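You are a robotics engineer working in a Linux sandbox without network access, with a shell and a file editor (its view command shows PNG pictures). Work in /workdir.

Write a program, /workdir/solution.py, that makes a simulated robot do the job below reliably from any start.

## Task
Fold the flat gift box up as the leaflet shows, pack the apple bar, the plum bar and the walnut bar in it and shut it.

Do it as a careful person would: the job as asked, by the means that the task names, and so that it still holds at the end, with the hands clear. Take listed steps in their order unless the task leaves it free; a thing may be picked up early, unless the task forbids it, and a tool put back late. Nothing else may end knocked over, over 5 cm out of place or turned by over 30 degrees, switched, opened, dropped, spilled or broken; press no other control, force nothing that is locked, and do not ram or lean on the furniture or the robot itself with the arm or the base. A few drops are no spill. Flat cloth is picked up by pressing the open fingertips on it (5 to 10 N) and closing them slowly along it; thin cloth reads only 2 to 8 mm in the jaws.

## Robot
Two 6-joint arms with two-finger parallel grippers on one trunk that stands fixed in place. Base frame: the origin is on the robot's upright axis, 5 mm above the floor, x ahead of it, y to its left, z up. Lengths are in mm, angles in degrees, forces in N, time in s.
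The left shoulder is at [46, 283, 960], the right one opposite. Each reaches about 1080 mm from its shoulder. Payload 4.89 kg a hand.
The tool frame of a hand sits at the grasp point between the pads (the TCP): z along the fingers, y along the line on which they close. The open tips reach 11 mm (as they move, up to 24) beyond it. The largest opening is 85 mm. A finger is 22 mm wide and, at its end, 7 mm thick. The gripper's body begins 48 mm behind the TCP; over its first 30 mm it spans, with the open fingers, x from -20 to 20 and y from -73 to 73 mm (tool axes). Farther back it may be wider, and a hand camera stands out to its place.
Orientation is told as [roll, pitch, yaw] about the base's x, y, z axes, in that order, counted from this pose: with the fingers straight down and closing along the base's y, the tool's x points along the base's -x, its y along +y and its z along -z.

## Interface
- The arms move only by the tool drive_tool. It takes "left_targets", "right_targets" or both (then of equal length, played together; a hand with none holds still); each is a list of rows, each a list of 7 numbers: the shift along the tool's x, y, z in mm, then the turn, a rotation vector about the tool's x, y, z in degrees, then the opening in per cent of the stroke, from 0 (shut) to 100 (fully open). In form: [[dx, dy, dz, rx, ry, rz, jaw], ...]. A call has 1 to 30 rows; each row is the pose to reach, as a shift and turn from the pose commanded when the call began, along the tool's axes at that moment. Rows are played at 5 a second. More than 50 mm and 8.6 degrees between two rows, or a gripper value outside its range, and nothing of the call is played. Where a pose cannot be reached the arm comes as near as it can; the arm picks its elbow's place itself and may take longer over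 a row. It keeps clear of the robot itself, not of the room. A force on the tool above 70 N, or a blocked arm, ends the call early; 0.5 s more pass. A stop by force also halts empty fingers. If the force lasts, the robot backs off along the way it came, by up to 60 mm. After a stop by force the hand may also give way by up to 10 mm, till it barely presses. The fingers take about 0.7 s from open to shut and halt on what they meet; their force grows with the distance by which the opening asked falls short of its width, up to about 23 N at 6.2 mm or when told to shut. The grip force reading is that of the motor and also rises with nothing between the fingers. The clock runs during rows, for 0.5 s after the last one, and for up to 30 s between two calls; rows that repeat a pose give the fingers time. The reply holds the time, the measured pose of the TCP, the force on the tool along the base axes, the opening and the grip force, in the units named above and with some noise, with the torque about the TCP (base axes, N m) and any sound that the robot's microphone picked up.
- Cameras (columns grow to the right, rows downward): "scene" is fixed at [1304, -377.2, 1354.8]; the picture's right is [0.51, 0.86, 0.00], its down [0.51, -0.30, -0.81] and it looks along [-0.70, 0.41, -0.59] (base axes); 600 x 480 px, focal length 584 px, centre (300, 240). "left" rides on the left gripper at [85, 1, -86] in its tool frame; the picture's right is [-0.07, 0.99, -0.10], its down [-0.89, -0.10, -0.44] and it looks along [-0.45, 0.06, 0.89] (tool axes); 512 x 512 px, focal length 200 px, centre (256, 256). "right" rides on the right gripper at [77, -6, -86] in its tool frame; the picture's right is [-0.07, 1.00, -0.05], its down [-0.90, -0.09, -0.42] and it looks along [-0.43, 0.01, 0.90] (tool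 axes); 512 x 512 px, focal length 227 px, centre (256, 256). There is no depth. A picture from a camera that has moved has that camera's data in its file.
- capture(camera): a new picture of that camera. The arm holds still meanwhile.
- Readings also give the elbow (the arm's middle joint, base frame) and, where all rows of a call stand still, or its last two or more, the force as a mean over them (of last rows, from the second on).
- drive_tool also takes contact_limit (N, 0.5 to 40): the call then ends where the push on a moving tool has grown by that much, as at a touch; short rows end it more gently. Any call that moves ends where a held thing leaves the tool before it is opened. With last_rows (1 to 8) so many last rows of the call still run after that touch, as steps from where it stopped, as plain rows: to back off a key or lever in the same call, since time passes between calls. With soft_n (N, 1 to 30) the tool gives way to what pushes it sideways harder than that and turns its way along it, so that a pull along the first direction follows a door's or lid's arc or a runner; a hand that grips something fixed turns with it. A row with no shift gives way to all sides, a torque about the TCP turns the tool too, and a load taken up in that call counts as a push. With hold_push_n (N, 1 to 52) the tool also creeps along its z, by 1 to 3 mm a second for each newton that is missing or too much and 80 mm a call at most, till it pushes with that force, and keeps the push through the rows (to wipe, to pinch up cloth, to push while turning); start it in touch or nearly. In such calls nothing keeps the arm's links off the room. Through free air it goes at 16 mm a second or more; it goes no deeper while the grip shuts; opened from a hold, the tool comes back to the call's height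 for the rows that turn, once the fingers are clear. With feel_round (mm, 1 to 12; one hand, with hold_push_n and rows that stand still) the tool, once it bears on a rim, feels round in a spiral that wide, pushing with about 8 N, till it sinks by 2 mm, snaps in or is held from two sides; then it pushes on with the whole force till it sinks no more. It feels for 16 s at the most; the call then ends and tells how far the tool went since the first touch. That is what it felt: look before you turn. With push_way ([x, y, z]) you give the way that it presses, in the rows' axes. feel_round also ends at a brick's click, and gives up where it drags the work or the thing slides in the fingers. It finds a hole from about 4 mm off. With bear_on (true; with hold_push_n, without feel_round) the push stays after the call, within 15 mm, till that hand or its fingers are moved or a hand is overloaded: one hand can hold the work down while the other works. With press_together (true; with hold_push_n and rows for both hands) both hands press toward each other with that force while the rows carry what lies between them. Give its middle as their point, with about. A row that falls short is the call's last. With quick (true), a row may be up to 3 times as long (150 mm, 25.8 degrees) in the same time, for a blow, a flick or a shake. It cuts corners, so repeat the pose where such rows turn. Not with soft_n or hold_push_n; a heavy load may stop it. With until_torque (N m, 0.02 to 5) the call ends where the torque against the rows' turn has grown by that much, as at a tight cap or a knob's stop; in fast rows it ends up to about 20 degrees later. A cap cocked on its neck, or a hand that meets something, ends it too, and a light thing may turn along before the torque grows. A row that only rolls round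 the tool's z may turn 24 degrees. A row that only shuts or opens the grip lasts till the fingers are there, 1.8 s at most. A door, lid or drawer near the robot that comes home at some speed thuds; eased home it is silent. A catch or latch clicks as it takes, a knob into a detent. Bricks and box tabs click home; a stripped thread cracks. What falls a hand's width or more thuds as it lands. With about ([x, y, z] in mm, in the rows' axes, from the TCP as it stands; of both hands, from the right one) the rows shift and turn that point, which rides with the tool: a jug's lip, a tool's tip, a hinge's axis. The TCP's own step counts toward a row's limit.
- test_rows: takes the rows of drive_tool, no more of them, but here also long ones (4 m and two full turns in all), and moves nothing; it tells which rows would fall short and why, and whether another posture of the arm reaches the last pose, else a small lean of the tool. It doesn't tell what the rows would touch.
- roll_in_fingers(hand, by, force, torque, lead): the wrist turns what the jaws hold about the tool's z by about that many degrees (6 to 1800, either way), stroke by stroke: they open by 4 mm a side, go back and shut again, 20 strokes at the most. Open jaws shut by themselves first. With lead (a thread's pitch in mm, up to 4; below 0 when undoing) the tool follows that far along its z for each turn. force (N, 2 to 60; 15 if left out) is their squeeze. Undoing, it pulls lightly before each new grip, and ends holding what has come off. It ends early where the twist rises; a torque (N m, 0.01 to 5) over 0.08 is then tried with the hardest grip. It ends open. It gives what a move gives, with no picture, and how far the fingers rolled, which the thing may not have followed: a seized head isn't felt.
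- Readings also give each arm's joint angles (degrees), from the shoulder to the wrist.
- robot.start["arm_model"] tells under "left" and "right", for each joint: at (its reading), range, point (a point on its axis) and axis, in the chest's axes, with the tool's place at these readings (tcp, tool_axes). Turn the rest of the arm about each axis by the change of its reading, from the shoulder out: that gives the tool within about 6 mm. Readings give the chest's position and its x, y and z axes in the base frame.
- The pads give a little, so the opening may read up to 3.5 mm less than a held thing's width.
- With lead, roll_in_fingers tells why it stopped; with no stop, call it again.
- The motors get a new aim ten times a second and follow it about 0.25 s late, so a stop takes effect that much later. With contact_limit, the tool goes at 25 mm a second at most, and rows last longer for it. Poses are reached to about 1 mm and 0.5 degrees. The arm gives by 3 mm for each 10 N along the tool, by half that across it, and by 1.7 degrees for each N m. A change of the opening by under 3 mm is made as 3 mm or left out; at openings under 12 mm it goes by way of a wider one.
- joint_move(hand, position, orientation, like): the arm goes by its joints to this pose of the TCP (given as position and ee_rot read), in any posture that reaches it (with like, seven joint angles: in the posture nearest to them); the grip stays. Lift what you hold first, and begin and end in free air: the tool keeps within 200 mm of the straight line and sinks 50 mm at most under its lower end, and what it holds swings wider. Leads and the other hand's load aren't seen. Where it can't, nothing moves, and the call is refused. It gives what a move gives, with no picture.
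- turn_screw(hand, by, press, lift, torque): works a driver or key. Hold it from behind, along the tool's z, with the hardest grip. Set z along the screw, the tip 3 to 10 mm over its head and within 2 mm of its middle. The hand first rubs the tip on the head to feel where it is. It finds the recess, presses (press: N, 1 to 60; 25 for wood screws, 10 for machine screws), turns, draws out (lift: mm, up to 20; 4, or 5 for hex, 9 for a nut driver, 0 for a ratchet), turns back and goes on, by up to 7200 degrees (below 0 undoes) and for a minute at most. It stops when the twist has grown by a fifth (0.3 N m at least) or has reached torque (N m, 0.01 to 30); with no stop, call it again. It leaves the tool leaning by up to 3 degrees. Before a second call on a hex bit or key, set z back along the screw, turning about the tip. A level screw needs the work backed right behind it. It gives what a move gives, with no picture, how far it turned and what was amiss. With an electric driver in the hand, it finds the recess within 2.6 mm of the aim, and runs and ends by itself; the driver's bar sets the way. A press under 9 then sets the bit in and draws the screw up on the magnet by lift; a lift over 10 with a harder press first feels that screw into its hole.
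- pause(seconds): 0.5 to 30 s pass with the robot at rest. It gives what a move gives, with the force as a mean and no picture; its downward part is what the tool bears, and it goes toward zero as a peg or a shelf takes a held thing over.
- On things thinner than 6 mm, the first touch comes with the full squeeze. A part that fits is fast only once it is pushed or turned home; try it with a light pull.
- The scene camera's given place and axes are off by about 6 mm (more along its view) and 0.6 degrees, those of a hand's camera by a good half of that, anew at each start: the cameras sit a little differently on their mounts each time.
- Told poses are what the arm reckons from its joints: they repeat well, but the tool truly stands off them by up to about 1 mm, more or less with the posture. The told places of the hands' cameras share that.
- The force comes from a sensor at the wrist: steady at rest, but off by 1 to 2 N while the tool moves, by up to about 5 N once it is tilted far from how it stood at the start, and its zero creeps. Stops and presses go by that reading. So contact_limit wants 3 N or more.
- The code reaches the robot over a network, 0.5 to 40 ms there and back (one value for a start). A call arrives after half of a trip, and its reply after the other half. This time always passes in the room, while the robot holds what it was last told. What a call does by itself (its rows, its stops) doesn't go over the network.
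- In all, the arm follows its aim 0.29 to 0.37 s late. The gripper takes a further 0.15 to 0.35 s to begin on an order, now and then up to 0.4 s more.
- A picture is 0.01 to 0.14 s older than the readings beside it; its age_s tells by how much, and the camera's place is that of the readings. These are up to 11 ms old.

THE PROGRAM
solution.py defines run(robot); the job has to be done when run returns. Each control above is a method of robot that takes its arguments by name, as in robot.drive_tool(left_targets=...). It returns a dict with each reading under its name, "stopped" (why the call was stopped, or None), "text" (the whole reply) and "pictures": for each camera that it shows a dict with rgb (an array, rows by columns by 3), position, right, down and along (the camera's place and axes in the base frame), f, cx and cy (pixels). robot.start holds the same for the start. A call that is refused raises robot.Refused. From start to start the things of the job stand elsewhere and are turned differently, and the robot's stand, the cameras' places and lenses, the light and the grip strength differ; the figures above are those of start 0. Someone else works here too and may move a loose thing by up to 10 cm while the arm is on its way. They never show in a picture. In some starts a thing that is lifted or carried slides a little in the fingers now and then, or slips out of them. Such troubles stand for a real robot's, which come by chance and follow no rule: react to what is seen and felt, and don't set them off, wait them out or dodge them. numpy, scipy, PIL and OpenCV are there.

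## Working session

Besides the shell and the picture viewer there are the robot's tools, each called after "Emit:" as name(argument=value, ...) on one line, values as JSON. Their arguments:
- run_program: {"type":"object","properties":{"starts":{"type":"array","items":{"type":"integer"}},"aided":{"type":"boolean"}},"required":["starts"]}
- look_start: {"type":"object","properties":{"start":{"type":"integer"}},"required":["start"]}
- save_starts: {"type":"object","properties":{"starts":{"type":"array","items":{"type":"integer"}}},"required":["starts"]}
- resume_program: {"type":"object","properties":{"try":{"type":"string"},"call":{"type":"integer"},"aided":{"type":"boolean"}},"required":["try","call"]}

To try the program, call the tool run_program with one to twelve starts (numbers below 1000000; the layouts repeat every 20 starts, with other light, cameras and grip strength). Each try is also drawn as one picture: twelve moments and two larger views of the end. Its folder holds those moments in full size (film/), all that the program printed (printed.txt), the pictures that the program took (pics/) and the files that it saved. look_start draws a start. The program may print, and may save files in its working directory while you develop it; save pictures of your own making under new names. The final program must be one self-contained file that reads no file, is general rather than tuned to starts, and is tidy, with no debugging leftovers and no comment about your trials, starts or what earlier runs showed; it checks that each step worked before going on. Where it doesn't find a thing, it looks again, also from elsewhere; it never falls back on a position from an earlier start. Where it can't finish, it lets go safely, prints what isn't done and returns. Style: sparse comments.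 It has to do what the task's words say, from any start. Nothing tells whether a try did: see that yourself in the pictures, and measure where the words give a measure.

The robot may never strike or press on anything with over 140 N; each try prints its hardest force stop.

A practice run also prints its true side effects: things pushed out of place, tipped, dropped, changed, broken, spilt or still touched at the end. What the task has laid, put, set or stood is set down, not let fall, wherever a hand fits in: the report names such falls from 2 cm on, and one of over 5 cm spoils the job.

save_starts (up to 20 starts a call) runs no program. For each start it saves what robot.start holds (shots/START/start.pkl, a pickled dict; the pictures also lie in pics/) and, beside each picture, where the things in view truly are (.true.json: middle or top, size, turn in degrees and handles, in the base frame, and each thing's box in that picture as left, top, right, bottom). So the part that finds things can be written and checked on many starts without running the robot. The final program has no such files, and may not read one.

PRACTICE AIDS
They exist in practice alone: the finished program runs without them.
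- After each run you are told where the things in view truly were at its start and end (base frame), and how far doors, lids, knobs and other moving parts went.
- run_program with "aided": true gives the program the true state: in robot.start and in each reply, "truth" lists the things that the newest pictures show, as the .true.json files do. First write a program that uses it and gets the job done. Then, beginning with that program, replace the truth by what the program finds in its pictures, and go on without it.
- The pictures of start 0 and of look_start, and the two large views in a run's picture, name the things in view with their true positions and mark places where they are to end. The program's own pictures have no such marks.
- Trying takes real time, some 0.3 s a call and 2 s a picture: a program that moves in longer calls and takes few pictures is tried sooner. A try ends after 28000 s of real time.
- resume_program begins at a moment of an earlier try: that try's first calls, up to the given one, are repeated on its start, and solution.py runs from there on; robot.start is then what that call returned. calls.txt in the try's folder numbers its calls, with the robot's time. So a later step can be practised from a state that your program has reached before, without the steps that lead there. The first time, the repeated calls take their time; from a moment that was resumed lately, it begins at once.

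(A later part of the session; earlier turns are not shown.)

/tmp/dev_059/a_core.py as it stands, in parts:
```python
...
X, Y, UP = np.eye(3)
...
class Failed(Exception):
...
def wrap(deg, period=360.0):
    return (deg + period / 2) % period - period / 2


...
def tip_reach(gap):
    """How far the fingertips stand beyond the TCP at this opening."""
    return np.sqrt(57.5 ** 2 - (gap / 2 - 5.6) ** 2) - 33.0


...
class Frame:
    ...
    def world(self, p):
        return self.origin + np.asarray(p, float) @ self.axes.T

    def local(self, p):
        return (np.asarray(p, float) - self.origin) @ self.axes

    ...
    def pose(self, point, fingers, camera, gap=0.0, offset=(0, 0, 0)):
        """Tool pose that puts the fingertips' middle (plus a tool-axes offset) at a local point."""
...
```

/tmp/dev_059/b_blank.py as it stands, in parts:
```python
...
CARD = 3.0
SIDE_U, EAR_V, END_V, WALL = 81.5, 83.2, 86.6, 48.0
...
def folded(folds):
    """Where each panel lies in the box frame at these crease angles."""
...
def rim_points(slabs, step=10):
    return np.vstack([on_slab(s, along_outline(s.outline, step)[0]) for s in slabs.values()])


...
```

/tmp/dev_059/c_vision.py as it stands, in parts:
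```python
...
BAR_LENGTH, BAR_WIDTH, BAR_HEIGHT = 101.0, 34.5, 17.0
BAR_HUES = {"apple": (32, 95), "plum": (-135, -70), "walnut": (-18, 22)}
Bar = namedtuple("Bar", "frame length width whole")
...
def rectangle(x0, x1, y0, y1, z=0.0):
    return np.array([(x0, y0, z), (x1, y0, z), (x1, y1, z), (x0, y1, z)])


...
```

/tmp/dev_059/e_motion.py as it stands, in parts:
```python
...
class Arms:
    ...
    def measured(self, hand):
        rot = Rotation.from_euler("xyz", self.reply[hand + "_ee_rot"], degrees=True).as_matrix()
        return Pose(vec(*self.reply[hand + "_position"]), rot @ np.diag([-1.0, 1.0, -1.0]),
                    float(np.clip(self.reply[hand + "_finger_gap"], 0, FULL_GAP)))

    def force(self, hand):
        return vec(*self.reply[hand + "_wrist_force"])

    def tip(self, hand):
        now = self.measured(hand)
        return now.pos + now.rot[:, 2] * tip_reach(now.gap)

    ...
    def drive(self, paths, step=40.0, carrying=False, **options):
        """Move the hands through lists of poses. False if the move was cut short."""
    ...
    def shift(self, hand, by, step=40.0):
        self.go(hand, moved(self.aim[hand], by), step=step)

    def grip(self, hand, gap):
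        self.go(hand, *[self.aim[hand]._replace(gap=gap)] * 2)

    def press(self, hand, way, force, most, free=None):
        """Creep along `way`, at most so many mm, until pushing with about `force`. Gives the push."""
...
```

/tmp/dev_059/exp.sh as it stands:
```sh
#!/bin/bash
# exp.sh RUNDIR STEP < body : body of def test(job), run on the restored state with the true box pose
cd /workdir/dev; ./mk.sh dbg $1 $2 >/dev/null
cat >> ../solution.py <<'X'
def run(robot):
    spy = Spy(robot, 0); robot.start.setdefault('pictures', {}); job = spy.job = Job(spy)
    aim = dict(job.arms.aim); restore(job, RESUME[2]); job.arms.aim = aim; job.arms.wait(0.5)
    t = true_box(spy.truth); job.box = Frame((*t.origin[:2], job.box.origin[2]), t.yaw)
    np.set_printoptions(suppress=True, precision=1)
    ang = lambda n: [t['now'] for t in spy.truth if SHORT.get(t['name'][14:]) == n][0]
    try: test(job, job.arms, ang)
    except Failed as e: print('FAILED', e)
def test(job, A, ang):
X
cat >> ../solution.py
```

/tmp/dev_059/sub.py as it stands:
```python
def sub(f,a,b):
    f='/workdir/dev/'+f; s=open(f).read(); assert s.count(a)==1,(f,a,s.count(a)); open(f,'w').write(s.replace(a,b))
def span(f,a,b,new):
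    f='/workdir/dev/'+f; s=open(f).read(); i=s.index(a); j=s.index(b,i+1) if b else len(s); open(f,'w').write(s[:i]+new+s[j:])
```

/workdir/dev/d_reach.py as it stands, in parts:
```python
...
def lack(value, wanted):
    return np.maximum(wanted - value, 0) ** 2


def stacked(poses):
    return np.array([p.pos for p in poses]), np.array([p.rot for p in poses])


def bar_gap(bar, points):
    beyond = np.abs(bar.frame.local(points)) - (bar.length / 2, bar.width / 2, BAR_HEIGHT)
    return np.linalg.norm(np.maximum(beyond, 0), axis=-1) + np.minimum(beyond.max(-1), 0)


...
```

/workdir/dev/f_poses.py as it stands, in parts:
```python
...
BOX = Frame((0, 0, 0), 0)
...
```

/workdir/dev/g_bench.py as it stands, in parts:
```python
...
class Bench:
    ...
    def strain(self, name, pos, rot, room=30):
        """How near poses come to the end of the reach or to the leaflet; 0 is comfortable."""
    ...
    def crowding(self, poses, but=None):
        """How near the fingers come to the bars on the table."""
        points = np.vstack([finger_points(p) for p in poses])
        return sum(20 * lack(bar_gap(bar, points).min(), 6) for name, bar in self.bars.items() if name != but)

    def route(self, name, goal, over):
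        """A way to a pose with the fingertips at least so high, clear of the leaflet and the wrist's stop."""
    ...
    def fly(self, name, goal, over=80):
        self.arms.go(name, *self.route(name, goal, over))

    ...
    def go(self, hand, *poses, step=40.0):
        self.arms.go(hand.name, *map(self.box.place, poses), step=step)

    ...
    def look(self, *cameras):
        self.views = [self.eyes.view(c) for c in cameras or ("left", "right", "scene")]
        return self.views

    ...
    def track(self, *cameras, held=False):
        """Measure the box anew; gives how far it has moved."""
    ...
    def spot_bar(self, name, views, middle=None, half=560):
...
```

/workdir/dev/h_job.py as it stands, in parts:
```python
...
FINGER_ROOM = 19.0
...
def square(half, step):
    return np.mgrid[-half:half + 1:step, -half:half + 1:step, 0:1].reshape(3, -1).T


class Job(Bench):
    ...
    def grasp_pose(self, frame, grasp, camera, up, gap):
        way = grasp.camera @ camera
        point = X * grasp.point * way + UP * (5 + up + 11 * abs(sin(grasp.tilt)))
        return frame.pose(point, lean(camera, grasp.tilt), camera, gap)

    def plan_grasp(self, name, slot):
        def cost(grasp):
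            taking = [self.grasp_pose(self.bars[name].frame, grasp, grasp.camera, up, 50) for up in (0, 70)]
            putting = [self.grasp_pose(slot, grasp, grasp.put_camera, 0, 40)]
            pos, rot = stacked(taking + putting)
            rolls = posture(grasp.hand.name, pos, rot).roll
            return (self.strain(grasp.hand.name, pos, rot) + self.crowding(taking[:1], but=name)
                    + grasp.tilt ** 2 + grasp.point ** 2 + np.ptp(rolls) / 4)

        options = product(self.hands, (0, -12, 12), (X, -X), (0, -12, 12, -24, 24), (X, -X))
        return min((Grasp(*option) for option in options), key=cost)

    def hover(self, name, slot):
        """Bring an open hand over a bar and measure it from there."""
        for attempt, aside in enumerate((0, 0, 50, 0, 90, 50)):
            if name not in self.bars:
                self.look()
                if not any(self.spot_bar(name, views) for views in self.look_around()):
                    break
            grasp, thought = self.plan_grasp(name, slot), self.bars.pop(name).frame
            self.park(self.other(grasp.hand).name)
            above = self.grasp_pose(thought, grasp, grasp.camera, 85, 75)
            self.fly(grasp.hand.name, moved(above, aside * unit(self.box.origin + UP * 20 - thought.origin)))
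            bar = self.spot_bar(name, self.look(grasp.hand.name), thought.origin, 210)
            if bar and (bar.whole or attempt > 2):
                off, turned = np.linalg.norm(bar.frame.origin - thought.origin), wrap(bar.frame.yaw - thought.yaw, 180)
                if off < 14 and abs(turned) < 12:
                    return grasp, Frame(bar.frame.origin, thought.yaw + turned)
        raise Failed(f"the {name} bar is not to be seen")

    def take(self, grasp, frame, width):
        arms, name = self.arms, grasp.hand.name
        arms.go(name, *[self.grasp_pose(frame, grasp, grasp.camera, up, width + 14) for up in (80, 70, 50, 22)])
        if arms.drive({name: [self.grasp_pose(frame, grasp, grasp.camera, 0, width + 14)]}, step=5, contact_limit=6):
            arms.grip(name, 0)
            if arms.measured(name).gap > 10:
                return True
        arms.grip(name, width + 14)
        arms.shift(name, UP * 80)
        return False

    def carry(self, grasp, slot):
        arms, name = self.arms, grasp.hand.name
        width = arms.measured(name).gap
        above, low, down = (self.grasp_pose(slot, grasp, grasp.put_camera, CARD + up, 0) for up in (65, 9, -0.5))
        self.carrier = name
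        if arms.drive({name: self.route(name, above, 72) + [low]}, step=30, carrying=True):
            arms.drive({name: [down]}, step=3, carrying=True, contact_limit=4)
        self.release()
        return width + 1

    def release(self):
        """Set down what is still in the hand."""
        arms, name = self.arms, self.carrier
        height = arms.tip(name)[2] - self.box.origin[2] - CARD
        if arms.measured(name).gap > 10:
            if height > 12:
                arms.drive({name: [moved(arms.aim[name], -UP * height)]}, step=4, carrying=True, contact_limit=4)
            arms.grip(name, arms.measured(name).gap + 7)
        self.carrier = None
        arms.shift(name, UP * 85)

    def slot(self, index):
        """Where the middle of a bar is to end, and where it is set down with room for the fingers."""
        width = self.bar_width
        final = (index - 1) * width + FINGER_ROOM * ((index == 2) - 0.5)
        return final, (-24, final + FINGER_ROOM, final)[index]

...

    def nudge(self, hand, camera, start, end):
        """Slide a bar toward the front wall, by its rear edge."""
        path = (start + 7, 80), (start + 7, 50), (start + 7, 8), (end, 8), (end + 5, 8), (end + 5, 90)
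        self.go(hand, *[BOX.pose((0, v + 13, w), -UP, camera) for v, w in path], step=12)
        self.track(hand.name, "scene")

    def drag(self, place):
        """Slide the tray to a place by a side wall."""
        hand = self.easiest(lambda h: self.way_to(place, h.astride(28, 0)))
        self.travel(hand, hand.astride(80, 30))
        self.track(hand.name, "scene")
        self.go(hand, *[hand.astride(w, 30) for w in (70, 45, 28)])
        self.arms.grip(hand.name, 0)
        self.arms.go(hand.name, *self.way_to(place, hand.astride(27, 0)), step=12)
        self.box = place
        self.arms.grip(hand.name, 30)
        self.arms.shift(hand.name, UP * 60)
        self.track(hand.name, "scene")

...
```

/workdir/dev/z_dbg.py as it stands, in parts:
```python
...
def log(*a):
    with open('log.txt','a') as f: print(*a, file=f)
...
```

```bash
cd /workdir/dev && cat z_dbg.py mock.py sub.py st; tail -40 ../solution.py
```

```text
# ---- dev only
import pickle, sys
SHORT = {'right side':'RS','left side':'LS','right front ear':'RFE','left front ear':'LFE','right back ear':'RBE','left back ear':'LBE','front wall':'FW','wall top':'WT','inner wall':'IW','back wall':'BW','lid':'LID','lid flap':'FLAP','right lid wing':'RW','left lid wing':'LW'}
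def f1(v): return '('+','.join(f'{x:.1f}' for x in v)+')'
def log(*a):
    with open('log.txt','a') as f: print(*a, file=f)
def true_box(T):
    T = {t['name'].replace('flat gift box','').strip(): t for t in T}
    ref = {'right side':(81.5,0),'left side':(-81.5,0),'front wall':(0,-86.6),'back wall':(0,86.6)}
    A = [(0,0)]+[ref[n] for n in ref if n in T]; Bp = [T['']['centre'][:2]]+[T[n]['pivot'][:2] for n in ref if n in T]
    ys = [T['']['yaw']]
    A, Bp = np.array(A,float), np.array(Bp,float)
    a, b = A-A.mean(0), Bp-Bp.mean(0)
    yaw = T['']['yaw']
    if len(A) > 2: yaw += wrap(np.degrees(np.arctan2((a[:,0]*b[:,1]-a[:,1]*b[:,0]).sum(), (a*b).sum()))-yaw)*.6
    o = Bp.mean(0)-turn(UP,yaw)[:2,:2]@A.mean(0)
    z = (T['']['centre'][2]+sum(T['']['foot_top_z']))/3-1.5
    return Frame((*o,z), yaw)
class Spy:
    def __init__(s, robot, n=0):
        s.r, s.start, s.Refused, s.n = robot, robot.start, robot.Refused, n
        s.job = None; s.seen = {}; s.truth = robot.start.get('truth')
    def __getattr__(s, name):
        def call(**kw):
            r = getattr(s.r, name)(**kw); s.n += 1
            fr = sys._getframe(1)
            while fr.f_back and (type(fr.f_locals.get('self')).__name__ != 'Job' or fr.f_code.co_name in ('go','fly','travel','go_both','attempt','look','<listcomp>')) and fr.f_code.co_name not in ('run','main'): fr = fr.f_back
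            line = f"{s.n} {fr.f_code.co_name}"
            B = s.job.box if s.job and s.job.box else Frame((0,0,0),0)
            if name == 'capture': line += ' cap '+kw['camera']
            if name == 'test_rows':
                log(line, r['text'][:200]); return r
            if 'left_position' in r and name != 'capture':
                line += f" {r['time_s']:.0f}s"
                for h in ('left','right'):
                    if h+'_targets' in kw or name != 'drive_tool':
                        R = Rotation.from_euler('xyz', r[h+'_ee_rot'], degrees=True).as_matrix() @ np.diag([-1.,1,-1])
                        g = r[h+'_finger_gap']
                        line += f" {h[0]}{f1(B.local(vec(*r[h+'_position'])+R[:,2]*tip_reach(g)))} F{f1(vec(*r[h+'_wrist_force'])@B.axes)}" + (f" g{g:.0f}" if g > 1 else '')
            if r.get('truth'):
                s.truth = r['truth']; line += ' |'
                for t in r['truth']:
                    n = t['name'].replace('flat gift box','').strip()
                    if n in ('', 'leaflet') or n.endswith(' bar'):
                        c = B.local(t['centre']); k = 'LEAF' if n == 'leaflet' else n[:1] or 'B'
                        v = vec(*c, wrap(t['yaw']-B.yaw), t['tilt']); txt = f"{k}({c[0]:.0f},{c[1]:.0f},{c[2]:.0f},{v[3]:.0f}d"+(f",tilt{t['tilt']}" if t['tilt'] else '')+')'
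                        if n: v = vec(*t['centre'], t['yaw'], t['tilt']); s.seen.setdefault(k, v)
                    elif 'now' in t: k = SHORT[n]; v = vec(t['now']); txt = f"{k}={t['now']:.0f}"
                    else: continue
                    if np.abs(v-s.seen.get(k, 0)).max() > (.9 if len(v) == 1 else 1.3): s.seen[k] = v; line += ' '+txt
            extra = [l[:160] for l in r['text'].split('\n') if not l.startswith(('left_','right_','time_s','chest','left joints','right joints'))] if name != 'capture' else []
            log(line, *extra)
            return r
        return call

def spy_on(cls, name, fmt):
    f = getattr(cls, name)
    def g(self, *a, **k):
        r = f(self, *a, **k); log('  ', name, fmt(self, r, *a)); return r
    setattr(cls, name, g)
def box_err(j):
    T = j.arms.robot.truth
    if not T or not any(t['name']=='flat gift box' for t in T): return ''
    t = true_box(T); return 'err'+f1([*j.box.local(t.origin), wrap(t.yaw-j.box.yaw)]).replace('.',"'")
def bar_err(j, r, name):
    if not r: return name+' None'
    t = [t for t in j.arms.robot.truth or [] if t['name']==name+' bar']
    return f"{name} {r.length:.0f}x{r.width:.0f} "+(f1([*r.frame.local(t[0]['centre'])[:2], wrap(t[0]['yaw']-r.frame.yaw,180)]) if t else '')
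spy_on(Eyes, 'agreement', lambda s, r, *a: f'{r:.2f}')
spy_on(Bench, 'shows', lambda s, r, *a: f'{a[0]} {r}')
spy_on(Bench, 'track', lambda s, r, *a: f'{r:.1f} '+box_err(s))
spy_on(Bench, 'survey', lambda s, r, *a: box_err(s)+str({k: v.round(1).tolist() for k, v in s.eyes.errors.items()}))
spy_on(Bench, 'spot_bar', lambda s, r, n, *a: bar_err(s, r, n))
spy_on(Bench, 'best_place', lambda s, r, *a: f"{f1(r[0].origin-s.box.origin)} {r[0].yaw-s.box.yaw:.0f} {r[1].name}")
def dump(j):
    F = lambda f: f and (f.origin.tolist(), f.yaw); L = lambda d: {k: v.tolist() for k, v in d.items()}
    return dict(box=F(j.box), leaflet=F(j.leaflet), folds=j.folds, bars={k: (F(b.frame), b.length, b.width, b.whole) for k, b in j.bars.items()}, packed=list(j.packed), corners=np.round(j.table_corners).tolist(), width=j.bar_width,
                errors=L(j.eyes.errors), card=L(j.eyes.card), table=L(j.eyes.table), lead=j.lead and j.lead.name, aim={h: (a.pos.tolist(), a.rot.tolist(), float(a.gap)) for h, a in j.arms.aim.items()})
def restore(j, d):
    A = lambda d: {k: np.array(v) for k, v in d.items()}
    j.box, j.leaflet, j.folds, j.packed, j.bar_width = Frame(*d['box']), Frame(*d['leaflet']), d['folds'], d['packed'], d['width']
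    j.bars = {k: Bar(Frame(*b[0]), *b[1:]) for k, b in d['bars'].items()}
    j.eyes.errors, j.eyes.card, j.eyes.table = A(d['errors']), A(d['card']), A(d['table'])
    j.hands = [Hand(n, j.box) for n in PARKS]; j.lead = j.hands[d['lead'] == 'right']; j.aid = j.other(j.lead)
    j.arms.aim = {h: Pose(np.array(a[0]), np.array(a[1]), a[2]) for h, a in d['aim'].items()}
    j.table_corners = d.get('corners', []); j.look(); j.map_table()
RESUME, LAST = None, 99
def run(robot):
    spy = Spy(robot, RESUME[1] if RESUME else 0)
    if RESUME: robot.start.setdefault('pictures', {})
    job = spy.job = Job(spy)
    if RESUME: restore(job, RESUME[2])
    try:
        for k, (what, step) in enumerate(job.steps()):
            if (RESUME and k < RESUME[0]) or k > LAST: continue
            log('STEP', k, spy.n, what)
            with open('states.txt', 'a') as f: print(repr((k, spy.n, dump(job))), file=f)
            step()
        log('DONE')
    except (Failed, robot.Refused) as e: log('FAILED', e); print('FAILED', e)
    job.stand_clear(); job.look('scene', 'right')
    log('END', ' '.join(f'{k}={v[0]:.0f}' for k, v in spy.seen.items() if len(v) == 1))
import sys, pickle, time; sys.path.insert(0,'/workdir/dev')
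from vis import truth
for f in ('a_core','b_blank','c_vision','d_reach','e_motion','f_poses','g_bench','h_job'): exec(compile(open(f'/workdir/dev/{f}.py').read(),f,'exec'))
cv2.setNumThreads(1)
def one(i):
    T=truth(i); b=T['flat gift box']; z=b['foot_top_z'][0]; L=T['leaflet']; Lf=Frame((*L['centre'][:2],z),L['yaw']).sub((0,-96,0))
    class R: start=pickle.load(open(f'/workdir/shots/{i}/start.pkl','rb')); Refused=KeyError
    j=Job(R); A=j.arms; W={}; tm=[0]; j.find_blank()
    bars={n:Bar(Frame((*T[n+' bar']['centre'][:2],z),T[n+' bar']['yaw']),*T[n+' bar']['size'][:2],True) for n in BAR_HUES}
    def play(chunk,options):
        fr=sys._getframe(1)
        while fr.f_code.co_filename not in('h_job','g_bench') or fr.f_code.co_name in('go','fly','travel','go_both'): fr=fr.f_back
        n=len(next(iter(chunk.values()))); tm[0]+=n*.2+.5
        P={h:posture(h,*stacked(chunk.get(h,[A.aim[h]]*n))) for h in A.aim}
        def note(k,v,lim):
            if v<lim: k=fr.f_code.co_name+':'+k; W[k]=min(W.get(k,1e9),round(float(v)))
        for h in chunk:
            note(h[0]+'R',P[h].spare.min(),14); note(h[0]+'roll',170-np.abs(P[h].roll).max(),0); note(h[0]+'L',(leaflet_gap(Lf,P[h].balls)-P[h].radii).min(),18); A.aim[h]=chunk[h][-1]
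            if len(sys.argv)>1 and P[h].spare.min()<0: print(i,fr.f_back.f_code.co_name,fr.f_lineno,h,'R row',P[h].spare.argmin(),n,j.box.local(chunk[h][P[h].spare.argmin()].pos).round())
            g=leaflet_gap(Lf,P[h].balls)-P[h].radii
            if len(sys.argv)>1 and g.min()<5: r,k=np.unravel_index(g.argmin(),g.shape); print(i,fr.f_code.co_name,fr.f_lineno,h,'row',r,n,'ball',k,g.min().round(),j.box.local(chunk[h][r].pos).round(),Lf.local(P[h].balls[r,k]).round())
        g=arms_gap(P['left'],P['right'])
        if len(sys.argv)>1 and g.min()<3: print(i,fr.f_code.co_name,fr.f_lineno,'A row',g.argmin(),n,g.min().round(),[(h,j.box.local(c[g.argmin()].pos).round()) for h,c in chunk.items()])
        note('A',arms_gap(P['left'],P['right']).min(),3)
        A.heard+='click click'; return True
    A.reply['stopped']=None; A.play=play; A.wait=lambda s:tm.__setitem__(0,tm[0]+s); A.force=lambda h:np.random.randn(3)*30; A.tip=lambda h:A.aim[h].pos+A.aim[h].rot[:,2]*24
    A.press=lambda h,w,f,*a:(tm.__setitem__(0,tm[0]+2),f)[1]; A.measured=lambda h:A.aim[h]._replace(gap=34)
    j.find_blank=lambda:None; j.map_table=lambda:None; j.look=lambda *a:[]; j.track=lambda *a,**k:0
    E=j.eyes; E.fit=lambda *a,**k:Frame((*b['centre'][:2],z),b['yaw']); E.agreement=lambda *a:1; j.shows=lambda *a:0
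    def spot(n,*a):
        j.bars[n]=bars[n]._replace(frame=j.box.sub((0,j.slot(len(j.packed))[1],0))) if sys._getframe(1).f_code.co_name=='pack' else bars[n]
        return j.bars[n]
    j.spot_bar=spot; G=[]; tk=j.take
    j.take=lambda g,*a:(G.append(f'{g.hand.name[0]}{g.tilt}/{g.point}'),tk(g,*a))[1]
    bp=j.best_place
    def best(*a):
        t0=time.process_time(); f,l=bp(*a); G.append('%.0fs'%(time.process_time()-t0)); G.append('(%.0f %.0f %.0f %s)'%(*(f.origin-j.box.origin)[:2],f.yaw-j.box.yaw,l.name[0]))
        if a[0] is lid_pairs and 0:
            S=folded(j.folds); rim=rim_points(S,5); tray=rim[rim[:,2]>20]
            sw=np.vstack([Frame(j.box.origin+t*(f.origin-j.box.origin),j.box.yaw+t*(f.yaw-j.box.yaw)).world(rim) for t in np.linspace(0,1,9)])
            G.append('tray%.0f swept%.0f wing%.0f'%(min(bar_gap(b,f.world(tray)*(1,1,0)+UP*z).min() for b in bars.values()),min(bar_gap(b,sw).min() for b in bars.values()),
              min(max(min(bar_gap(b,finger_points(f.place(h.wing(v).beside()))).min() for b in bars.values()) for v in (-30,-15,0,15,30)) for h in j.hands)))
        return f,l
    j.best_place=best
    for _,s in j.steps(): s()
    j.stand_clear()
    pass
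    return f'{i} '+' '.join(G)+' '+' '.join(f'{k}={v}' for k,v in W.items())
from multiprocessing import Pool
with Pool(2) as p: print('\n'.join(p.map(one,list(map(int,sys.argv[1:])) or range(20))))
def sub(f,a,b):
    f='/workdir/dev/'+f; s=open(f).read(); assert s.count(a)==1,(f,a,s.count(a)); open(f,'w').write(s.replace(a,b))
def span(f,a,b,new):
    f='/workdir/dev/'+f; s=open(f).read(); i=s.index(a); j=s.index(b,i+1) if b else len(s); open(f,'w').write(s[:i]+new+s[j:])
#!/bin/bash
# st RUNDIR STEP [lines] : the log of a step
cd /workdir; sed -n "/^STEP $2 /,\$p" runs/$1/log.txt | grep -v ' cap [a-z]* |*$\|lift_off\| park ' | head -${3:-40} | sed 's/; the commanded pose is now the measured one//; s/\.[0-9]\([,)]\)/\1/g; s/stops so far[^N]*N//' | cut -c1-${4:-190}
    j.table_corners = d.get('corners', []); j.look(); j.map_table()
RESUME, LAST = None, 99
def run(robot):
    spy = Spy(robot, RESUME[1] if RESUME else 0)
    if RESUME: robot.start.setdefault('pictures', {})
    job = spy.job = Job(spy)
    if RESUME: restore(job, RESUME[2])
    try:
        for k, (what, step) in enumerate(job.steps()):
            if (RESUME and k < RESUME[0]) or k > LAST: continue
            log('STEP', k, spy.n, what)
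            with open('states.txt', 'a') as f: print(repr((k, spy.n, dump(job))), file=f)
            step()
        log('DONE')
    except (Failed, robot.Refused) as e: log('FAILED', e); print('FAILED', e)
    job.stand_clear(); job.look('scene', 'right')
    log('END', ' '.join(f'{k}={v[0]:.0f}' for k, v in spy.seen.items() if len(v) == 1))
RESUME = (8, 314, {'box': ([482.6127390928338, -193.74021522892852, 746.2741808996384], -101.81578965795876), 'leaflet': ([571.2444029501919, 74.47649785401813, 746.3418792755232], 344.0), 'folds': {('side', -1): 90, ('side', 1): 90, ('ear', 1, 1): 90, ('ear', 1, -1): 90, ('ear', -1, 1): 90, ('ear', -1, -1): 90, 'inner': 90, 'front': 90, 'top': 90, ('wing', 1): 81.2, 'flap': 78.4, ('wing', -1): 81.2}, 'bars': {'walnut': (([617.2743372979976, -27.79149856263382, 746.2774581311018], 12.0), 101.0, 34.5, False)}, 'packed': ['apple', 'plum'], 'corners': [[1121.0, 89.0, 746.0], [1106.0, 104.0, 746.0], [901.0, 124.0, 746.0], [361.0, 124.0, 746.0], [326.0, -11.0, 746.0], [321.0, -31.0, 746.0], [321.0, -46.0, 746.0], [421.0, -216.0, 746.0], [671.0, -406.0, 746.0], [1071.0, -506.0, 746.0], [1116.0, -516.0, 746.0], [1121.0, -516.0, 746.0], [982.0, -266.0, 746.0], [977.0, -241.0, 746.0], [967.0, -191.0, 746.0], [887.0, 199.0, 746.0], [882.0, 219.0, 746.0], [877.0, 224.0, 746.0], [817.0, 239.0, 746.0], [772.0, 249.0, 746.0], [362.0, 129.0, 746.0], [357.0, 114.0, 746.0], [322.0, -26.0, 746.0], [322.0, -46.0, 746.0], [422.0, -216.0, 746.0], [687.0, -406.0, 746.0], [727.0, -416.0, 746.0], [812.0, -436.0, 746.0], [827.0, -436.0, 746.0], [1125.0, -27.0, 746.0], [880.0, 223.0, 746.0], [860.0, 228.0, 746.0], [770.0, 248.0, 746.0], [365.0, 128.0, 746.0], [360.0, 123.0, 746.0], [260.0, -282.0, 746.0], [260.0, -302.0, 746.0], [295.0, -312.0, 746.0], [350.0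, -327.0, 746.0], [715.0, -417.0, 746.0], [970.0, -477.0, 746.0], [1035.0, -492.0, 746.0], [1045.0, -492.0, 746.0], [1125.0, -37.0, 746.0], [1153.0, 155.0, 746.0], [1138.0, 160.0, 746.0], [1078.0, 175.0, 746.0], [973.0, 200.0, 746.0], [813.0, 235.0, 746.0], [788.0, 240.0, 746.0], [773.0, 240.0, 746.0], [363.0, 125.0, 746.0], [358.0, 110.0, 746.0], [313.0, -65.0, 746.0], [258.0, -290.0, 746.0], [258.0, -300.0, 746.0], [263.0, -305.0, 746.0], [323.0, -320.0, 746.0], [688.0, -410.0, 746.0], [713.0, -415.0, 746.0], [988.0, -385.0, 746.0], [1013.0, -310.0, 746.0], [1043.0, -220.0, 746.0]], 'width': 32.7, 'errors': {'scene': [7.872752452540406, 6.6912210492013635, -3.9800736977764073, 0.4594032078741935, 0.2261363979362306, -0.3547667195397156], 'left': [-1.130305390606528, -2.7589781747549145, -4.052424338563513, 0.031245346631233448, 0.2110482235468319, -0.007857103308115836], 'right': [-2.323554749860483, 1.2606278410321665, 2.2955222517377027, -0.22171758908731048, 0.21634623378449414, 0.14379403881661412]}, 'card': {'right': [0.2539004683494568, 0.09075736999511719, 5.170244216918945], 'scene': [0.27877724170684814, 0.07197852432727814, 5.223106384277344], 'left': [0.3381877541542053, 0.10328464210033417, 5.306981086730957]}, 'table': {'right': [-0.48912858963012695, -0.047346390783786774, -0.03763628005981445], 'scene': [-0.5009418725967407, -0.02212478220462799, -0.08350706100463867], 'left': [-0.5076318979263306, -0.05839097499847412, -0.07672882080078125]}, 'lead': 'right', 'aim': {'left': ([430.0, 400.0, 1088.9], [[-0.9999878153526974, 0.003490651415223732, -0.0034906301489807763], [0.0034906301489807763, 0.9999939076577904, 1.2184647302603444e-05], [0.003490651415223732, 0.0, -0.9999939076577904]], 0.0), 'right': ([506.624907515772, -200.09053093000074, 860.5014148436583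], [[0.20106098281956253, 0.9795787263858028, 0.0], [0.9795787263858028, -0.20106098281956253, 0.0], [0.0, 0.0, -0.9999999999999999]], 0.0)}})
def run(robot):
    spy = Spy(robot, 0); robot.start.setdefault('pictures', {}); job = spy.job = Job(spy)
    aim = dict(job.arms.aim); restore(job, RESUME[2]); job.arms.aim = aim; job.arms.wait(0.5)
    t = true_box(spy.truth); job.box = Frame((*t.origin[:2], job.box.origin[2]), t.yaw)
    np.set_printoptions(suppress=True, precision=1)
    ang = lambda n: [t['now'] for t in spy.truth if SHORT.get(t['name'][14:]) == n][0]
    try: test(job, job.arms, ang)
    except Failed as e: print('FAILED', e)
def test(job, A, ang):
    def bar(n):
        t = [t for t in A.robot.truth if t['name'] == n+' bar'][0]; return Frame((*t['centre'][:2], job.box.origin[2]), t['yaw'])
    hand = job.hands[1]
    for n, by, ang, force in (('walnut', vec(-50,0,0), 20, 4), ('plum', vec(15,40,0), 10, 3), ('plum', vec(-15,-30,0), -10, 6)):
        job.look(); f = bar(n); cam = X if f.axes[0,0] < 0 else -X; cam = np.cross(UP, cam) * (1 if (f.axes @ np.cross(UP, cam))[0] < 0 else -1)
        P = lambda fr, w: fr.pose((0,0,w), -UP, cam, 20)
        job.fly('right', P(f, 60))
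        print(n, A.drive({'right': [P(f, 10)]}, step=3, contact_limit=3), job.box.local(A.tip('right')), A.force('right'))
        print(A.press('right', -UP, force, 4, vec(0,0,0)))
        w = job.box.local(A.aim['right'].pos)[2] - tip_reach(20)
        g = Frame(f.origin + job.box.axes @ by, f.yaw + ang)
        A.go('right', P(g, w), step=6); print(A.force('right')); A.shift('right', UP*80); job.look()
        e = bar(n); print('  went', job.box.local(e.origin) - job.box.local(f.origin), wrap(e.yaw - f.yaw), 'box', job.box.local(true_box(A.robot.truth).origin))
```

```bash
cd /workdir; ls runs/060_* -d | head -3; ls runs/060_start1* | head -20; grep -h 'track [0-9]' runs/0[56]*/log.txt | awk '$2>14' | wc -l; for d in runs/05[0-9]_* runs/06*; do awk -v d=$d '/^STEP/{s=$2} /^ +track/{if($2>14) print d, "step", s, $0}' $d/log.txt; done 2>/dev/null | head -50
```

```text
runs/060_start102
runs/060_start64
runs/060_start67
calls.txt
film
film.png
log.txt
pics
printed.txt
solution.py
states.txt
14
runs/051_start32 step 1    track 14.4 err(0'4,1'2,0'6,0'2)
runs/052_start45 step 1    track 49.2 err(-0'3,1'3,0'8,-0'1)
runs/052_start48 step 1    track 58.2 err(0'9,1'3,0'7,-0'1)
runs/052_start55 step 1    track 46.8 err(0'3,1'4,1'0,0'3)
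runs/052_start55 step 1    track 45.1 err(0'1,1'5,1'0,0'0)
runs/059_start52 step 1    track 14.4 err(-0'5,1'5,0'7,0'2)
runs/059_start59 step 5    track 18.0 err(2'2,0'5,1'6,0'1)
runs/059_start65 step 1    track 50.9 err(0'1,1'1,0'9,0'1)
runs/060_start68 step 1    track 53.9 err(0'2,0'8,0'1,0'3)
runs/060_start75 step 1    track 41.7 err(0'1,1'5,0'4,-0'2)
runs/060_start75 step 1    track 50.2 err(-0'0,1'3,0'4,-0'0)
runs/060_start85 step 1    track 53.0 err(1'3,1'8,0'8,-0'1)
runs/061_start105 step 1    track 50.8 err(0'6,1'5,0'8,0'2)
runs/061_start88 step 1    track 56.0 err(0'3,1'3,0'6,-0'1)
```

```bash
cd /workdir; for r in 060_start68 060_start85 061_start105; do echo == $r; dev/st $r 1 12 170; done; echo; for d in runs/05[1-9]_* runs/06[01]*; do n=$(grep -c 'hover.*s [lr](' $d/log.txt); [ "$n" -gt 5 ] && echo $d $n; done
```

```text
== 060_start68
STEP 1 24 folding the sides
   best_place (200,0,0) 0 left
25 hold 37s l(-135,39,94) F(-0,-0,-0) | B(0,1,1,0d)
26 hold 39s r(14,39,79) F(0,-0,0) g45 |
   agreement 0.79
   track 0.4 err(0'5,0'8,0'1,0'1)
29 hold 41s r(14,40,11) F(0,-0,0) g45 |
30 hold 42s r(14,40,7) F(0,-0,2) g45 |
31 hold 43s r(14,40,7) F(0,-1,11) g46 |
   agreement 0.75
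   track 0.3 err(0'7,0'9,0'1,0'1)
34 place_blank 50s r(-36,232,6) F(2,-4,9) g46 | B(-44,153,1,6d)
== 060_start85
STEP 1 23 folding the sides
   best_place (160,-20,0) 0 right
24 hold 35s r(134,40,95) F(0,-0,0) | B(1,1,2,0d)
25 hold 37s l(-15,40,80) F(-1,-1,1) g45 |
   agreement 0.87
   track 0.3 err(0'8,1'4,0'8,0'1)
28 hold 39s l(-15,39,10) F(-1,-0,1) g45 |
29 hold 40s l(-15,40,7) F(-1,-0,3) g45 |
30 hold 41s l(-15,40,7) F(-2,-0,9) g46 |
31 hold 42s l(-15,40,7) F(-3,-1,13) g46 |
   agreement 0.86
   track 0.4 err(0'6,1'6,0'8,0'0)
== 061_start105
STEP 1 24 folding the sides
   best_place (160,-20,0) 0 right
25 hold 37s r(134,40,95) F(0,-0,-0) | B(0,1,2,0d)
26 hold 40s l(-15,39,79) F(-1,-0,1) g45 |
   agreement 0.86
   track 0.3 err(0'5,1'2,0'8,0'4)
29 hold 41s l(-15,39,10) F(-0,-0,1) g45 |
30 hold 42s l(-14,39,7) F(-1,-0,4) g45 |
31 hold 43s l(-14,40,7) F(-2,-1,10) g46 |
32 hold 44s l(-14,40,7) F(-3,-1,12) g46 |
   agreement 0.89
   track 0.4 err(0'5,1'3,0'8,0'2)

runs/051_start31 6
runs/061_start88 9
```

```bash
cd /workdir/dev && cp h_job.py old/h_job_062.py && python3 - <<'E'
import sys; sys.dont_write_bytecode=True
from sub import *
span('h_job.py','    def take(self','    def release(self','''    def take(self, grasp, frame, width):
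        arms, name = self.arms, grasp.hand.name
        *way, down = (self.grasp_pose(frame, grasp, grasp.camera, up, width + 14) for up in (80, 72, 64, 55, 0))
        arms.go(name, *way)
        if not arms.drive({name: [down]}, step=5, contact_limit=6):
            arms.shift(name, UP)
        if self.box.local(arms.tip(name))[2] < 30:
            arms.grip(name, 0)
            if arms.measured(name).gap > 13:
                return True
        arms.grip(name, width + 14)
        arms.shift(name, UP * 80)
        return False

    def carry(self, grasp):
        def over_slot(up):
            return self.grasp_pose(self.slot(), grasp, grasp.put_camera, CARD + up, 0)

        arms, name = self.arms, grasp.hand.name
        self.carrier, self.bar_width = name, float(np.clip(arms.measured(name).gap + 1, 31, 38))
        if arms.drive({name: self.route(name, over_slot(65), 72)}, step=30, carrying=True):
            self.track(name, "scene", held=True)
            if arms.drive({name: [over_slot(65), over_slot(9)]}, step=20, carrying=True):
                arms.drive({name: [over_slot(-0.5)]}, step=3, carrying=True, contact_limit=4)
        self.release()

''')
span('h_job.py','    def slot(self','    def nudge(self','''    def slot(self):
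        """Where the next bar is set down, with room for the fingers."""
        room = FINGER_ROOM / 2
        return self.box.sub((0, (-24, room, room + self.bar_width)[len(self.packed)], 0))

    def open_spot(self, name, frame):
        """Where to slide a bar that the fingers do not fit round."""
        if (np.abs(self.box.local(frame.origin)[:2]) < (SIDE_U, END_V)).all():
            return self.slot().sub((0, 0, 0), 180 * round((frame.yaw - self.box.yaw) / 180))
        rim = rim_points(folded(self.folds), 5)
        walls = self.box.world(rim[rim[:, 2] > 30] * (X + Y))

        def cost(shift):
            way = [Bar(frame.sub(t * shift), BAR_LENGTH, BAR_WIDTH + 80 * t, True) for t in (0.25, 0.5, 0.75, 1)]
            return (np.linalg.norm(shift) + sum(lack(bar_gap(bar, walls).min(), 3) for bar in way)
                    + self.crowding([way[-1].frame.pose((0, 0, 5), -UP, X, 55)], but=name))

        return frame.sub(min(square(80, 10), key=cost))

    def slide(self, hand, start, end):
        """Slide a bar with the fingertips on its top."""
        arms, name = self.arms, hand.name
        camera = min((Y, -Y), key=lambda way: self.strain(name, *stacked([f.pose(UP * 20, -UP, way) for f in (start, end)])))
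        self.fly(name, start.pose(UP * 65, -UP, camera, 20))
        free = arms.force(name)
        if not arms.drive({name: [start.pose(UP * 10, -UP, camera, 20)]}, step=3, contact_limit=3):
            arms.press(name, -UP, 4, 4, free)
            height = start.local(arms.aim[name].pos)[2] - tip_reach(20)
            arms.drive({name: [end.pose(UP * height, -UP, camera, 20)]}, step=5, contact_limit=10)
        arms.shift(name, UP * 75)
        self.track(name, "scene")

    def settle(self, name, grasp):
        """Whether a bar is seen in its slot; if so, make room behind it for the next."""
        self.arms.grip(grasp.hand.name, 75)
        slot, bar = self.slot(), self.spot_bar(name, self.look(grasp.hand.name), self.box.origin + UP * CARD, 300)
        if not bar or np.linalg.norm((bar.frame.origin - slot.origin)[:2]) > 16 or abs(wrap(bar.frame.yaw - slot.yaw, 180)) > 20:
            return False
        self.packed.append(name)
        del self.bars[name]
        if len(self.packed) < len(BAR_HUES):
            rear = self.box.local(bar.frame.world(rectangle(-12, 12, -self.bar_width / 2, self.bar_width / 2)))[:, 1].max()
            self.nudge(grasp, rear, self.box.local(self.slot().origin)[1] - self.bar_width / 2 - FINGER_ROOM)
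        return True

    def pack(self, name):
        stuck = False
        for _ in range(10):
            grasp, frame = self.hover(name)
            width = min(self.bars.pop(name).width, 38)
            if stuck:
                self.slide(grasp.hand, frame, self.open_spot(name, frame))
                stuck = False
            elif self.take(grasp, frame, width):
                self.carry(grasp)
            else:
                stuck = True
            if self.settle(name, grasp):
                return
        raise Failed(f"the {name} bar did not get into the box")

''')
span('h_job.py','    def nudge(self','    def drag(self','''    def nudge(self, grasp, start, end):
        """Push a bar toward the front wall, by its rear edge."""
        path = (start + 7, 80), (start + 7, 50), (start + 7, 8), (end, 8), (end + 5, 8), (end + 5, 90)
        self.go(grasp.hand, *[BOX.pose((0, max(v, end) + 13, w), -UP, grasp.put_camera) for v, w in path], step=12)
        self.track(grasp.hand.name, "scene")

''')
sub('h_job.py','def plan_grasp(self, name, slot):','def plan_grasp(self, name):')
sub('h_job.py','self.grasp_pose(slot, grasp, grasp.put_camera, 0, 40)','self.grasp_pose(self.slot(), grasp, grasp.put_camera, 0, 40)')
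sub('h_job.py','def hover(self, name, slot):','def hover(self, name):')
sub('h_job.py','self.plan_grasp(name, slot)','self.plan_grasp(name)')
E
cd /workdir; dev/st 060_start68 6 50 200
```

```text
STEP 6 284 packing the apple bar
286 hover 507s r(-214,-71,90) F(0,0,-0) g75 |
   spot_bar apple 96x33 (-1,1,0)
288 take 509s r(-210,-71,27) F(-0,0,-0) g47 |
289 take 511s r(-211,-70,5) F(0,-0,-0) g47 |
290 take 512s r(-211,-70,3) F(0,-0,0) g32 | a(-211,-70,9,-109d)
291 carry 516s r(-0,-24,17) F(-0,-0,-0) g32 | a(1,-24,23,-179d)
292 carry 518s r(-0,-23,8) F(0,-0,-0) g32 | a(1,-24,14,-179d)
293 release 519s r(-0,-23,9) F(0,-0,-0) g39 | a(1,-24,12,180d)
294 release 520s r(-0,-24,94) F(0,-0,-1) g39 |
295 pack 522s r(-0,-23,102) F(-0,-0,-0) g76 |
   spot_bar apple 95x32 (-1,0,-0)
297 nudge 528s r(-0,-8,90) F(0,-0,-0) | a(0,-38,12,179d)
   agreement 0.90
   track 4.0 err(0'5,0'9,0'1,-0'3)
STEP 7 299 packing the plum bar
300 hover 531s r(-205,265,90) F(0,-0,-0) g75 | B(1,1,1,-0d)
   spot_bar plum 94x32 (-1,-0,0)
302 take 533s r(-208,264,27) F(0,-0,-0) g46 |
303 take 535s r(-208,264,5) F(0,-0,-0) g46 |
304 take 536s r(-208,263,3) F(0,-0,-0) g32 |
305 carry 540s r(-0,10,18) F(0,-0,-0) g32 | p(1,10,24,180d)
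306 carry 542s r(-0,9,8) F(0,-0,-0) g32 | p(1,10,14,180d)
307 release 544s r(-0,9,9) F(0,-0,-0) g38 | p(0,10,12,180d)
308 release 545s r(-0,9,93) F(-0,-0,-1) g38 |
309 pack 547s r(-0,9,102) F(-0,-0,-1) g76 |
   spot_bar plum 93x32 (-0,0,-0)
311 nudge 552s r(-0,24,90) F(-0,-0,-0) | p(0,-6,12,179d)
   agreement 0.88
   track 0.4 err(0'5,0'7,0'1,-0'2)
STEP 8 313 packing the walnut bar
314 hover 556s r(-201,95,89) F(0,-0,-0) g76 |
   spot_bar walnut 96x33 (1,0,-0)
316 take 558s r(-205,93,26) F(0,-0,-0) g48 |
317 take 560s r(-206,93,5) F(0,-0,-0) g48 |
318 take 561s r(-205,92,2) F(0,-0,-0) g32 |
319 carry 565s r(-0,42,17) F(0,-0,-0) g32 | w(-1,42,24,1d)
320 carry 567s r(-0,42,8) F(0,-0,-0) g32 | w(-1,42,14,1d)
321 release 568s r(-0,42,8) F(0,-0,-0) g38 | w(-1,42,12,-0d)
322 release 570s r(-0,41,93) F(0,-0,-0) g39 |
323 pack 571s r(-0,41,101) F(0,-0,-1) g76 |
   spot_bar walnut 95x35 (-0,-0,-0)
STEP 9 324 raising the lid
   best_place (0,0,0) 0 right
329 raise_lid 582s r(39,303,74) F(0,-0,-0) g50 |
330 raise_lid 589s l(-45,-83,80) F(-1,0,-0) |
   agreement 0.95
   track 1.7 err(0'1,-0'4,0'1,0'0)
333 raise_lid 590s l(-45,-83,58) F(-1,0,-1) | B(0,-0,1,-0d)
334 raise_lid 591s l(-45,-83,54) F(-1,-0,5) |
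```

```bash
cd /workdir/dev && python3 - <<'E'
import sys; sys.dont_write_bytecode=True
from sub import *
span('h_job.py','    def nudge(self','    def drag(self','')
span('h_job.py','    def settle(self','    def pack(self','''    def nudge(self, grasp, frame):
        """Push a bar toward the front wall, out of the next one's way."""
        def behind(v, w):
            return self.box.pose((u, v + self.bar_width / 2 + 13, w), -UP, grasp.put_camera)

        arms, name = self.arms, grasp.hand.name
        u, start, _ = self.box.local(frame.origin) + Y * 11
        end = self.box.local(self.slot().origin)[1] - self.bar_width - FINGER_ROOM
        arms.go(name, behind(start, 80), behind(start, 42), step=12)
        if arms.drive({name: [behind(start, 8)]}, step=5, contact_limit=6):
            arms.drive({name: [behind(end, 8), behind(end + 5, 8)]}, step=5, contact_limit=8)
        arms.shift(name, UP * 82)
        self.track(name, "scene")

    def in_slot(self, name, hand):
        self.arms.grip(hand.name, 75)
        bar, slot = self.spot_bar(name, self.look(hand.name), self.box.origin + UP * CARD, 300), self.slot()
        return bar and np.linalg.norm(bar.frame.origin - slot.origin) < 16 and abs(wrap(bar.frame.yaw - slot.yaw, 180)) < 20

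''')
sub('h_job.py','''            if self.settle(name, grasp):
                return
''','''            if self.in_slot(name, grasp.hand):
                self.packed.append(name)
                frame = self.bars.pop(name).frame
                if len(self.packed) < len(BAR_HUES):
                    self.nudge(grasp, frame)
                return
''')
sub('mock.py',"j.box.sub((0,j.slot(len(j.packed))[1],0))) if sys._getframe(1).f_code.co_name=='pack'","j.slot()) if sys._getframe(1).f_code.co_name=='in_slot'")
E
cat > drop.sh <<'E'
#!/bin/bash
# drop.sh RUNDIR "[(u,v,yaw),...]" : pack all bars, letting each fall once at the given box-frame place
cd /workdir/dev; ./exp.sh $1 6 <<X
    drops = dict(zip(BAR_HUES, $2)); carry = job.carry
    def dropping(grasp):
        name = list(BAR_HUES)[len(job.packed)]; d = drops.pop(name, None)
        if not d: return carry(grasp)
        h = grasp.hand.name; job.carrier = h
        A.drive({h: job.route(h, job.grasp_pose(job.box.sub((d[0], d[1], 0), d[2]), grasp, grasp.put_camera, 68, 0), 72)}, step=30, carrying=True)
        A.grip(h, 55); A.shift(h, UP * 20); A.grip(h, 0); log('DROPPED', name, d); job.release()
    job.carry = dropping
    for n in BAR_HUES: log('STEP', 6, n); job.pack(n)
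    job.look(); log('DONE')
X
grep "^(6, " ../runs/$1/states.txt | cut -c1-10
E
chmod +x drop.sh; ./drop.sh 060_start68 "[(-112,0,90),(30,50,40),(-10,-15,15)]"
```

```text
(6, 284, {
```

Emit:
resume_program(try="060_start68", call=284, aided=true)

```text
start 68: the program ran to its end; ended at 695 s after 124 calls; force stops 0; side effects: none; picture: runs/063_start68/film.png
truly, at the start (base frame, mm): flat gift box middle [423.0, -217.0, 748.0], turned -105.0 degrees; apple bar middle [453.0, 5.0, 756.0], turned 150.0 degrees; flat gift box inside top [425.0, -218.0, 750.0], turned -105.0 degrees; plum bar middle [786.0, -59.0, 756.0], turned 142.0 degrees; walnut bar middle [618.0, -29.0, 756.0], turned -169.0 degrees; leaflet middle [599.0, 164.0, 879.0], turned -16.0 degrees; flat gift box right lid wing middle [610.0, -366.0, 748.0], turned to 0.0 degrees (shut 90.0, open 0.0); flat gift box lid middle [632.0, -273.0, 748.0], turned to 0.0 degrees (shut 90.0, open 0.0); flat gift box right back ear middle [502.0, -348.0, 748.0], turned to 0.0 degrees (shut 90.0, open 0.0); flat gift box lid flap middle [729.0, -299.0, 748.0], turned to 0.0 degrees (shut 90.0, open 0.0); flat gift box back wall middle [530.0, -246.0, 748.0], turned to -0.0 degrees (shut 90.0, open 0.0); flat gift box left lid wing middle [660.0, -182.0, 748.0], turned to 0.0 degrees (shut 90.0, open 0.0); flat gift box right side middle [396.0, -319.0, 748.0], turned to 0.0 degrees (shut 90.0, open 0.0); flat gift box left back ear middle [557.0, -144.0, 748.0], turned to 0.0 degrees (shut 90.0, open 0.0); flat gift box left side middle [450.0, -115.0, 748.0], turned to 0.0 degrees (shut 90.0, open 0.0); flat gift box left front ear middle [342.0, -86.0, 748.0], turned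 to -0.0 degrees (shut 90.0, open 0.0)
truly, at the end (base frame, mm): flat gift box middle [488.0, -215.0, 748.0], turned -101.0 degrees; apple bar middle [448.0, -210.0, 759.0], turned 79.0 degrees; flat gift box inside top [490.0, -216.0, 750.0], turned -101.0 degrees; plum bar middle [480.0, -214.0, 759.0], turned 79.0 degrees; walnut bar middle [531.0, -216.0, 759.0], turned -101.0 degrees; flat gift box left back ear middle [579.0, -177.0, 772.0], turned to 91.3 degrees (shut 90.0, open 0.0); flat gift box right back ear middle [562.0, -285.0, 772.0], turned to 84.4 degrees (shut 90.0, open 0.0); flat gift box left side middle [503.0, -135.0, 772.0], turned to 90.1 degrees (shut 90.0, open 0.0); flat gift box right side middle [473.0, -295.0, 772.0], turned to 90.3 degrees (shut 90.0, open 0.0); flat gift box back wall middle [597.0, -236.0, 749.0], turned to 2.2 degrees (shut 90.0, open 0.0); flat gift box wall top middle [406.0, -200.0, 796.0], turned to 90.3 degrees (shut 90.0, open 0.0); flat gift box inner wall middle [410.0, -200.0, 773.0], turned to 88.9 degrees (shut 90.0, open 0.0); flat gift box front wall middle [403.0, -199.0, 772.0], turned to 89.4 degrees (shut 90.0, open 0.0); flat gift box left front ear middle [416.0, -148.0, 772.0], turned to 89.6 degrees (shut 90.0, open 0.0); flat gift box lid middle [700.0, -256.0, 752.0], turned to -1.1 degrees (shut 90.0, open 0.0); flat gift box left lid wing middle [718.0, -178.0, 770.0], turned to 79.3 degrees (shut 90.0, open 0.0)
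truly, parts that move: flat gift box right lid wing turns from 90 (shut) to 0 (open) degrees: 0 at the start, 0 to 140.8 on the way, 79.9 at the end; flat gift box lid turns from 90 (shut) to 0 (open) degrees: 0 at the start, -1.1 to 0.1 on the way, -1.1 at the end; flat gift box right back ear turns from 90 (shut) to 0 (open) degrees: 0 at the start, -59.2 to 160.7 on the way, 84.4 at the end; flat gift box lid flap turns from 90 (shut) to 0 (open) degrees: 0 at the start, 0 to 138.6 on the way, 78.7 at the end; flat gift box back wall turns from 90 (shut) to 0 (open) degrees: -0 at the start, -0.1 to 88.6 on the way, 2.2 at the end; flat gift box left lid wing turns from 90 (shut) to 0 (open) degrees: 0 at the start, 0 to 139.6 on the way, 79.3 at the end; flat gift box right side turns from 90 (shut) to 0 (open) degrees: 0 at the start, 0 to 154.8 on the way, 90.3 at the end; flat gift box left back ear turns from 90 (shut) to 0 (open) degrees: 0 at the start, -51.7 to 161.8 on the way, 91.3 at the end
```

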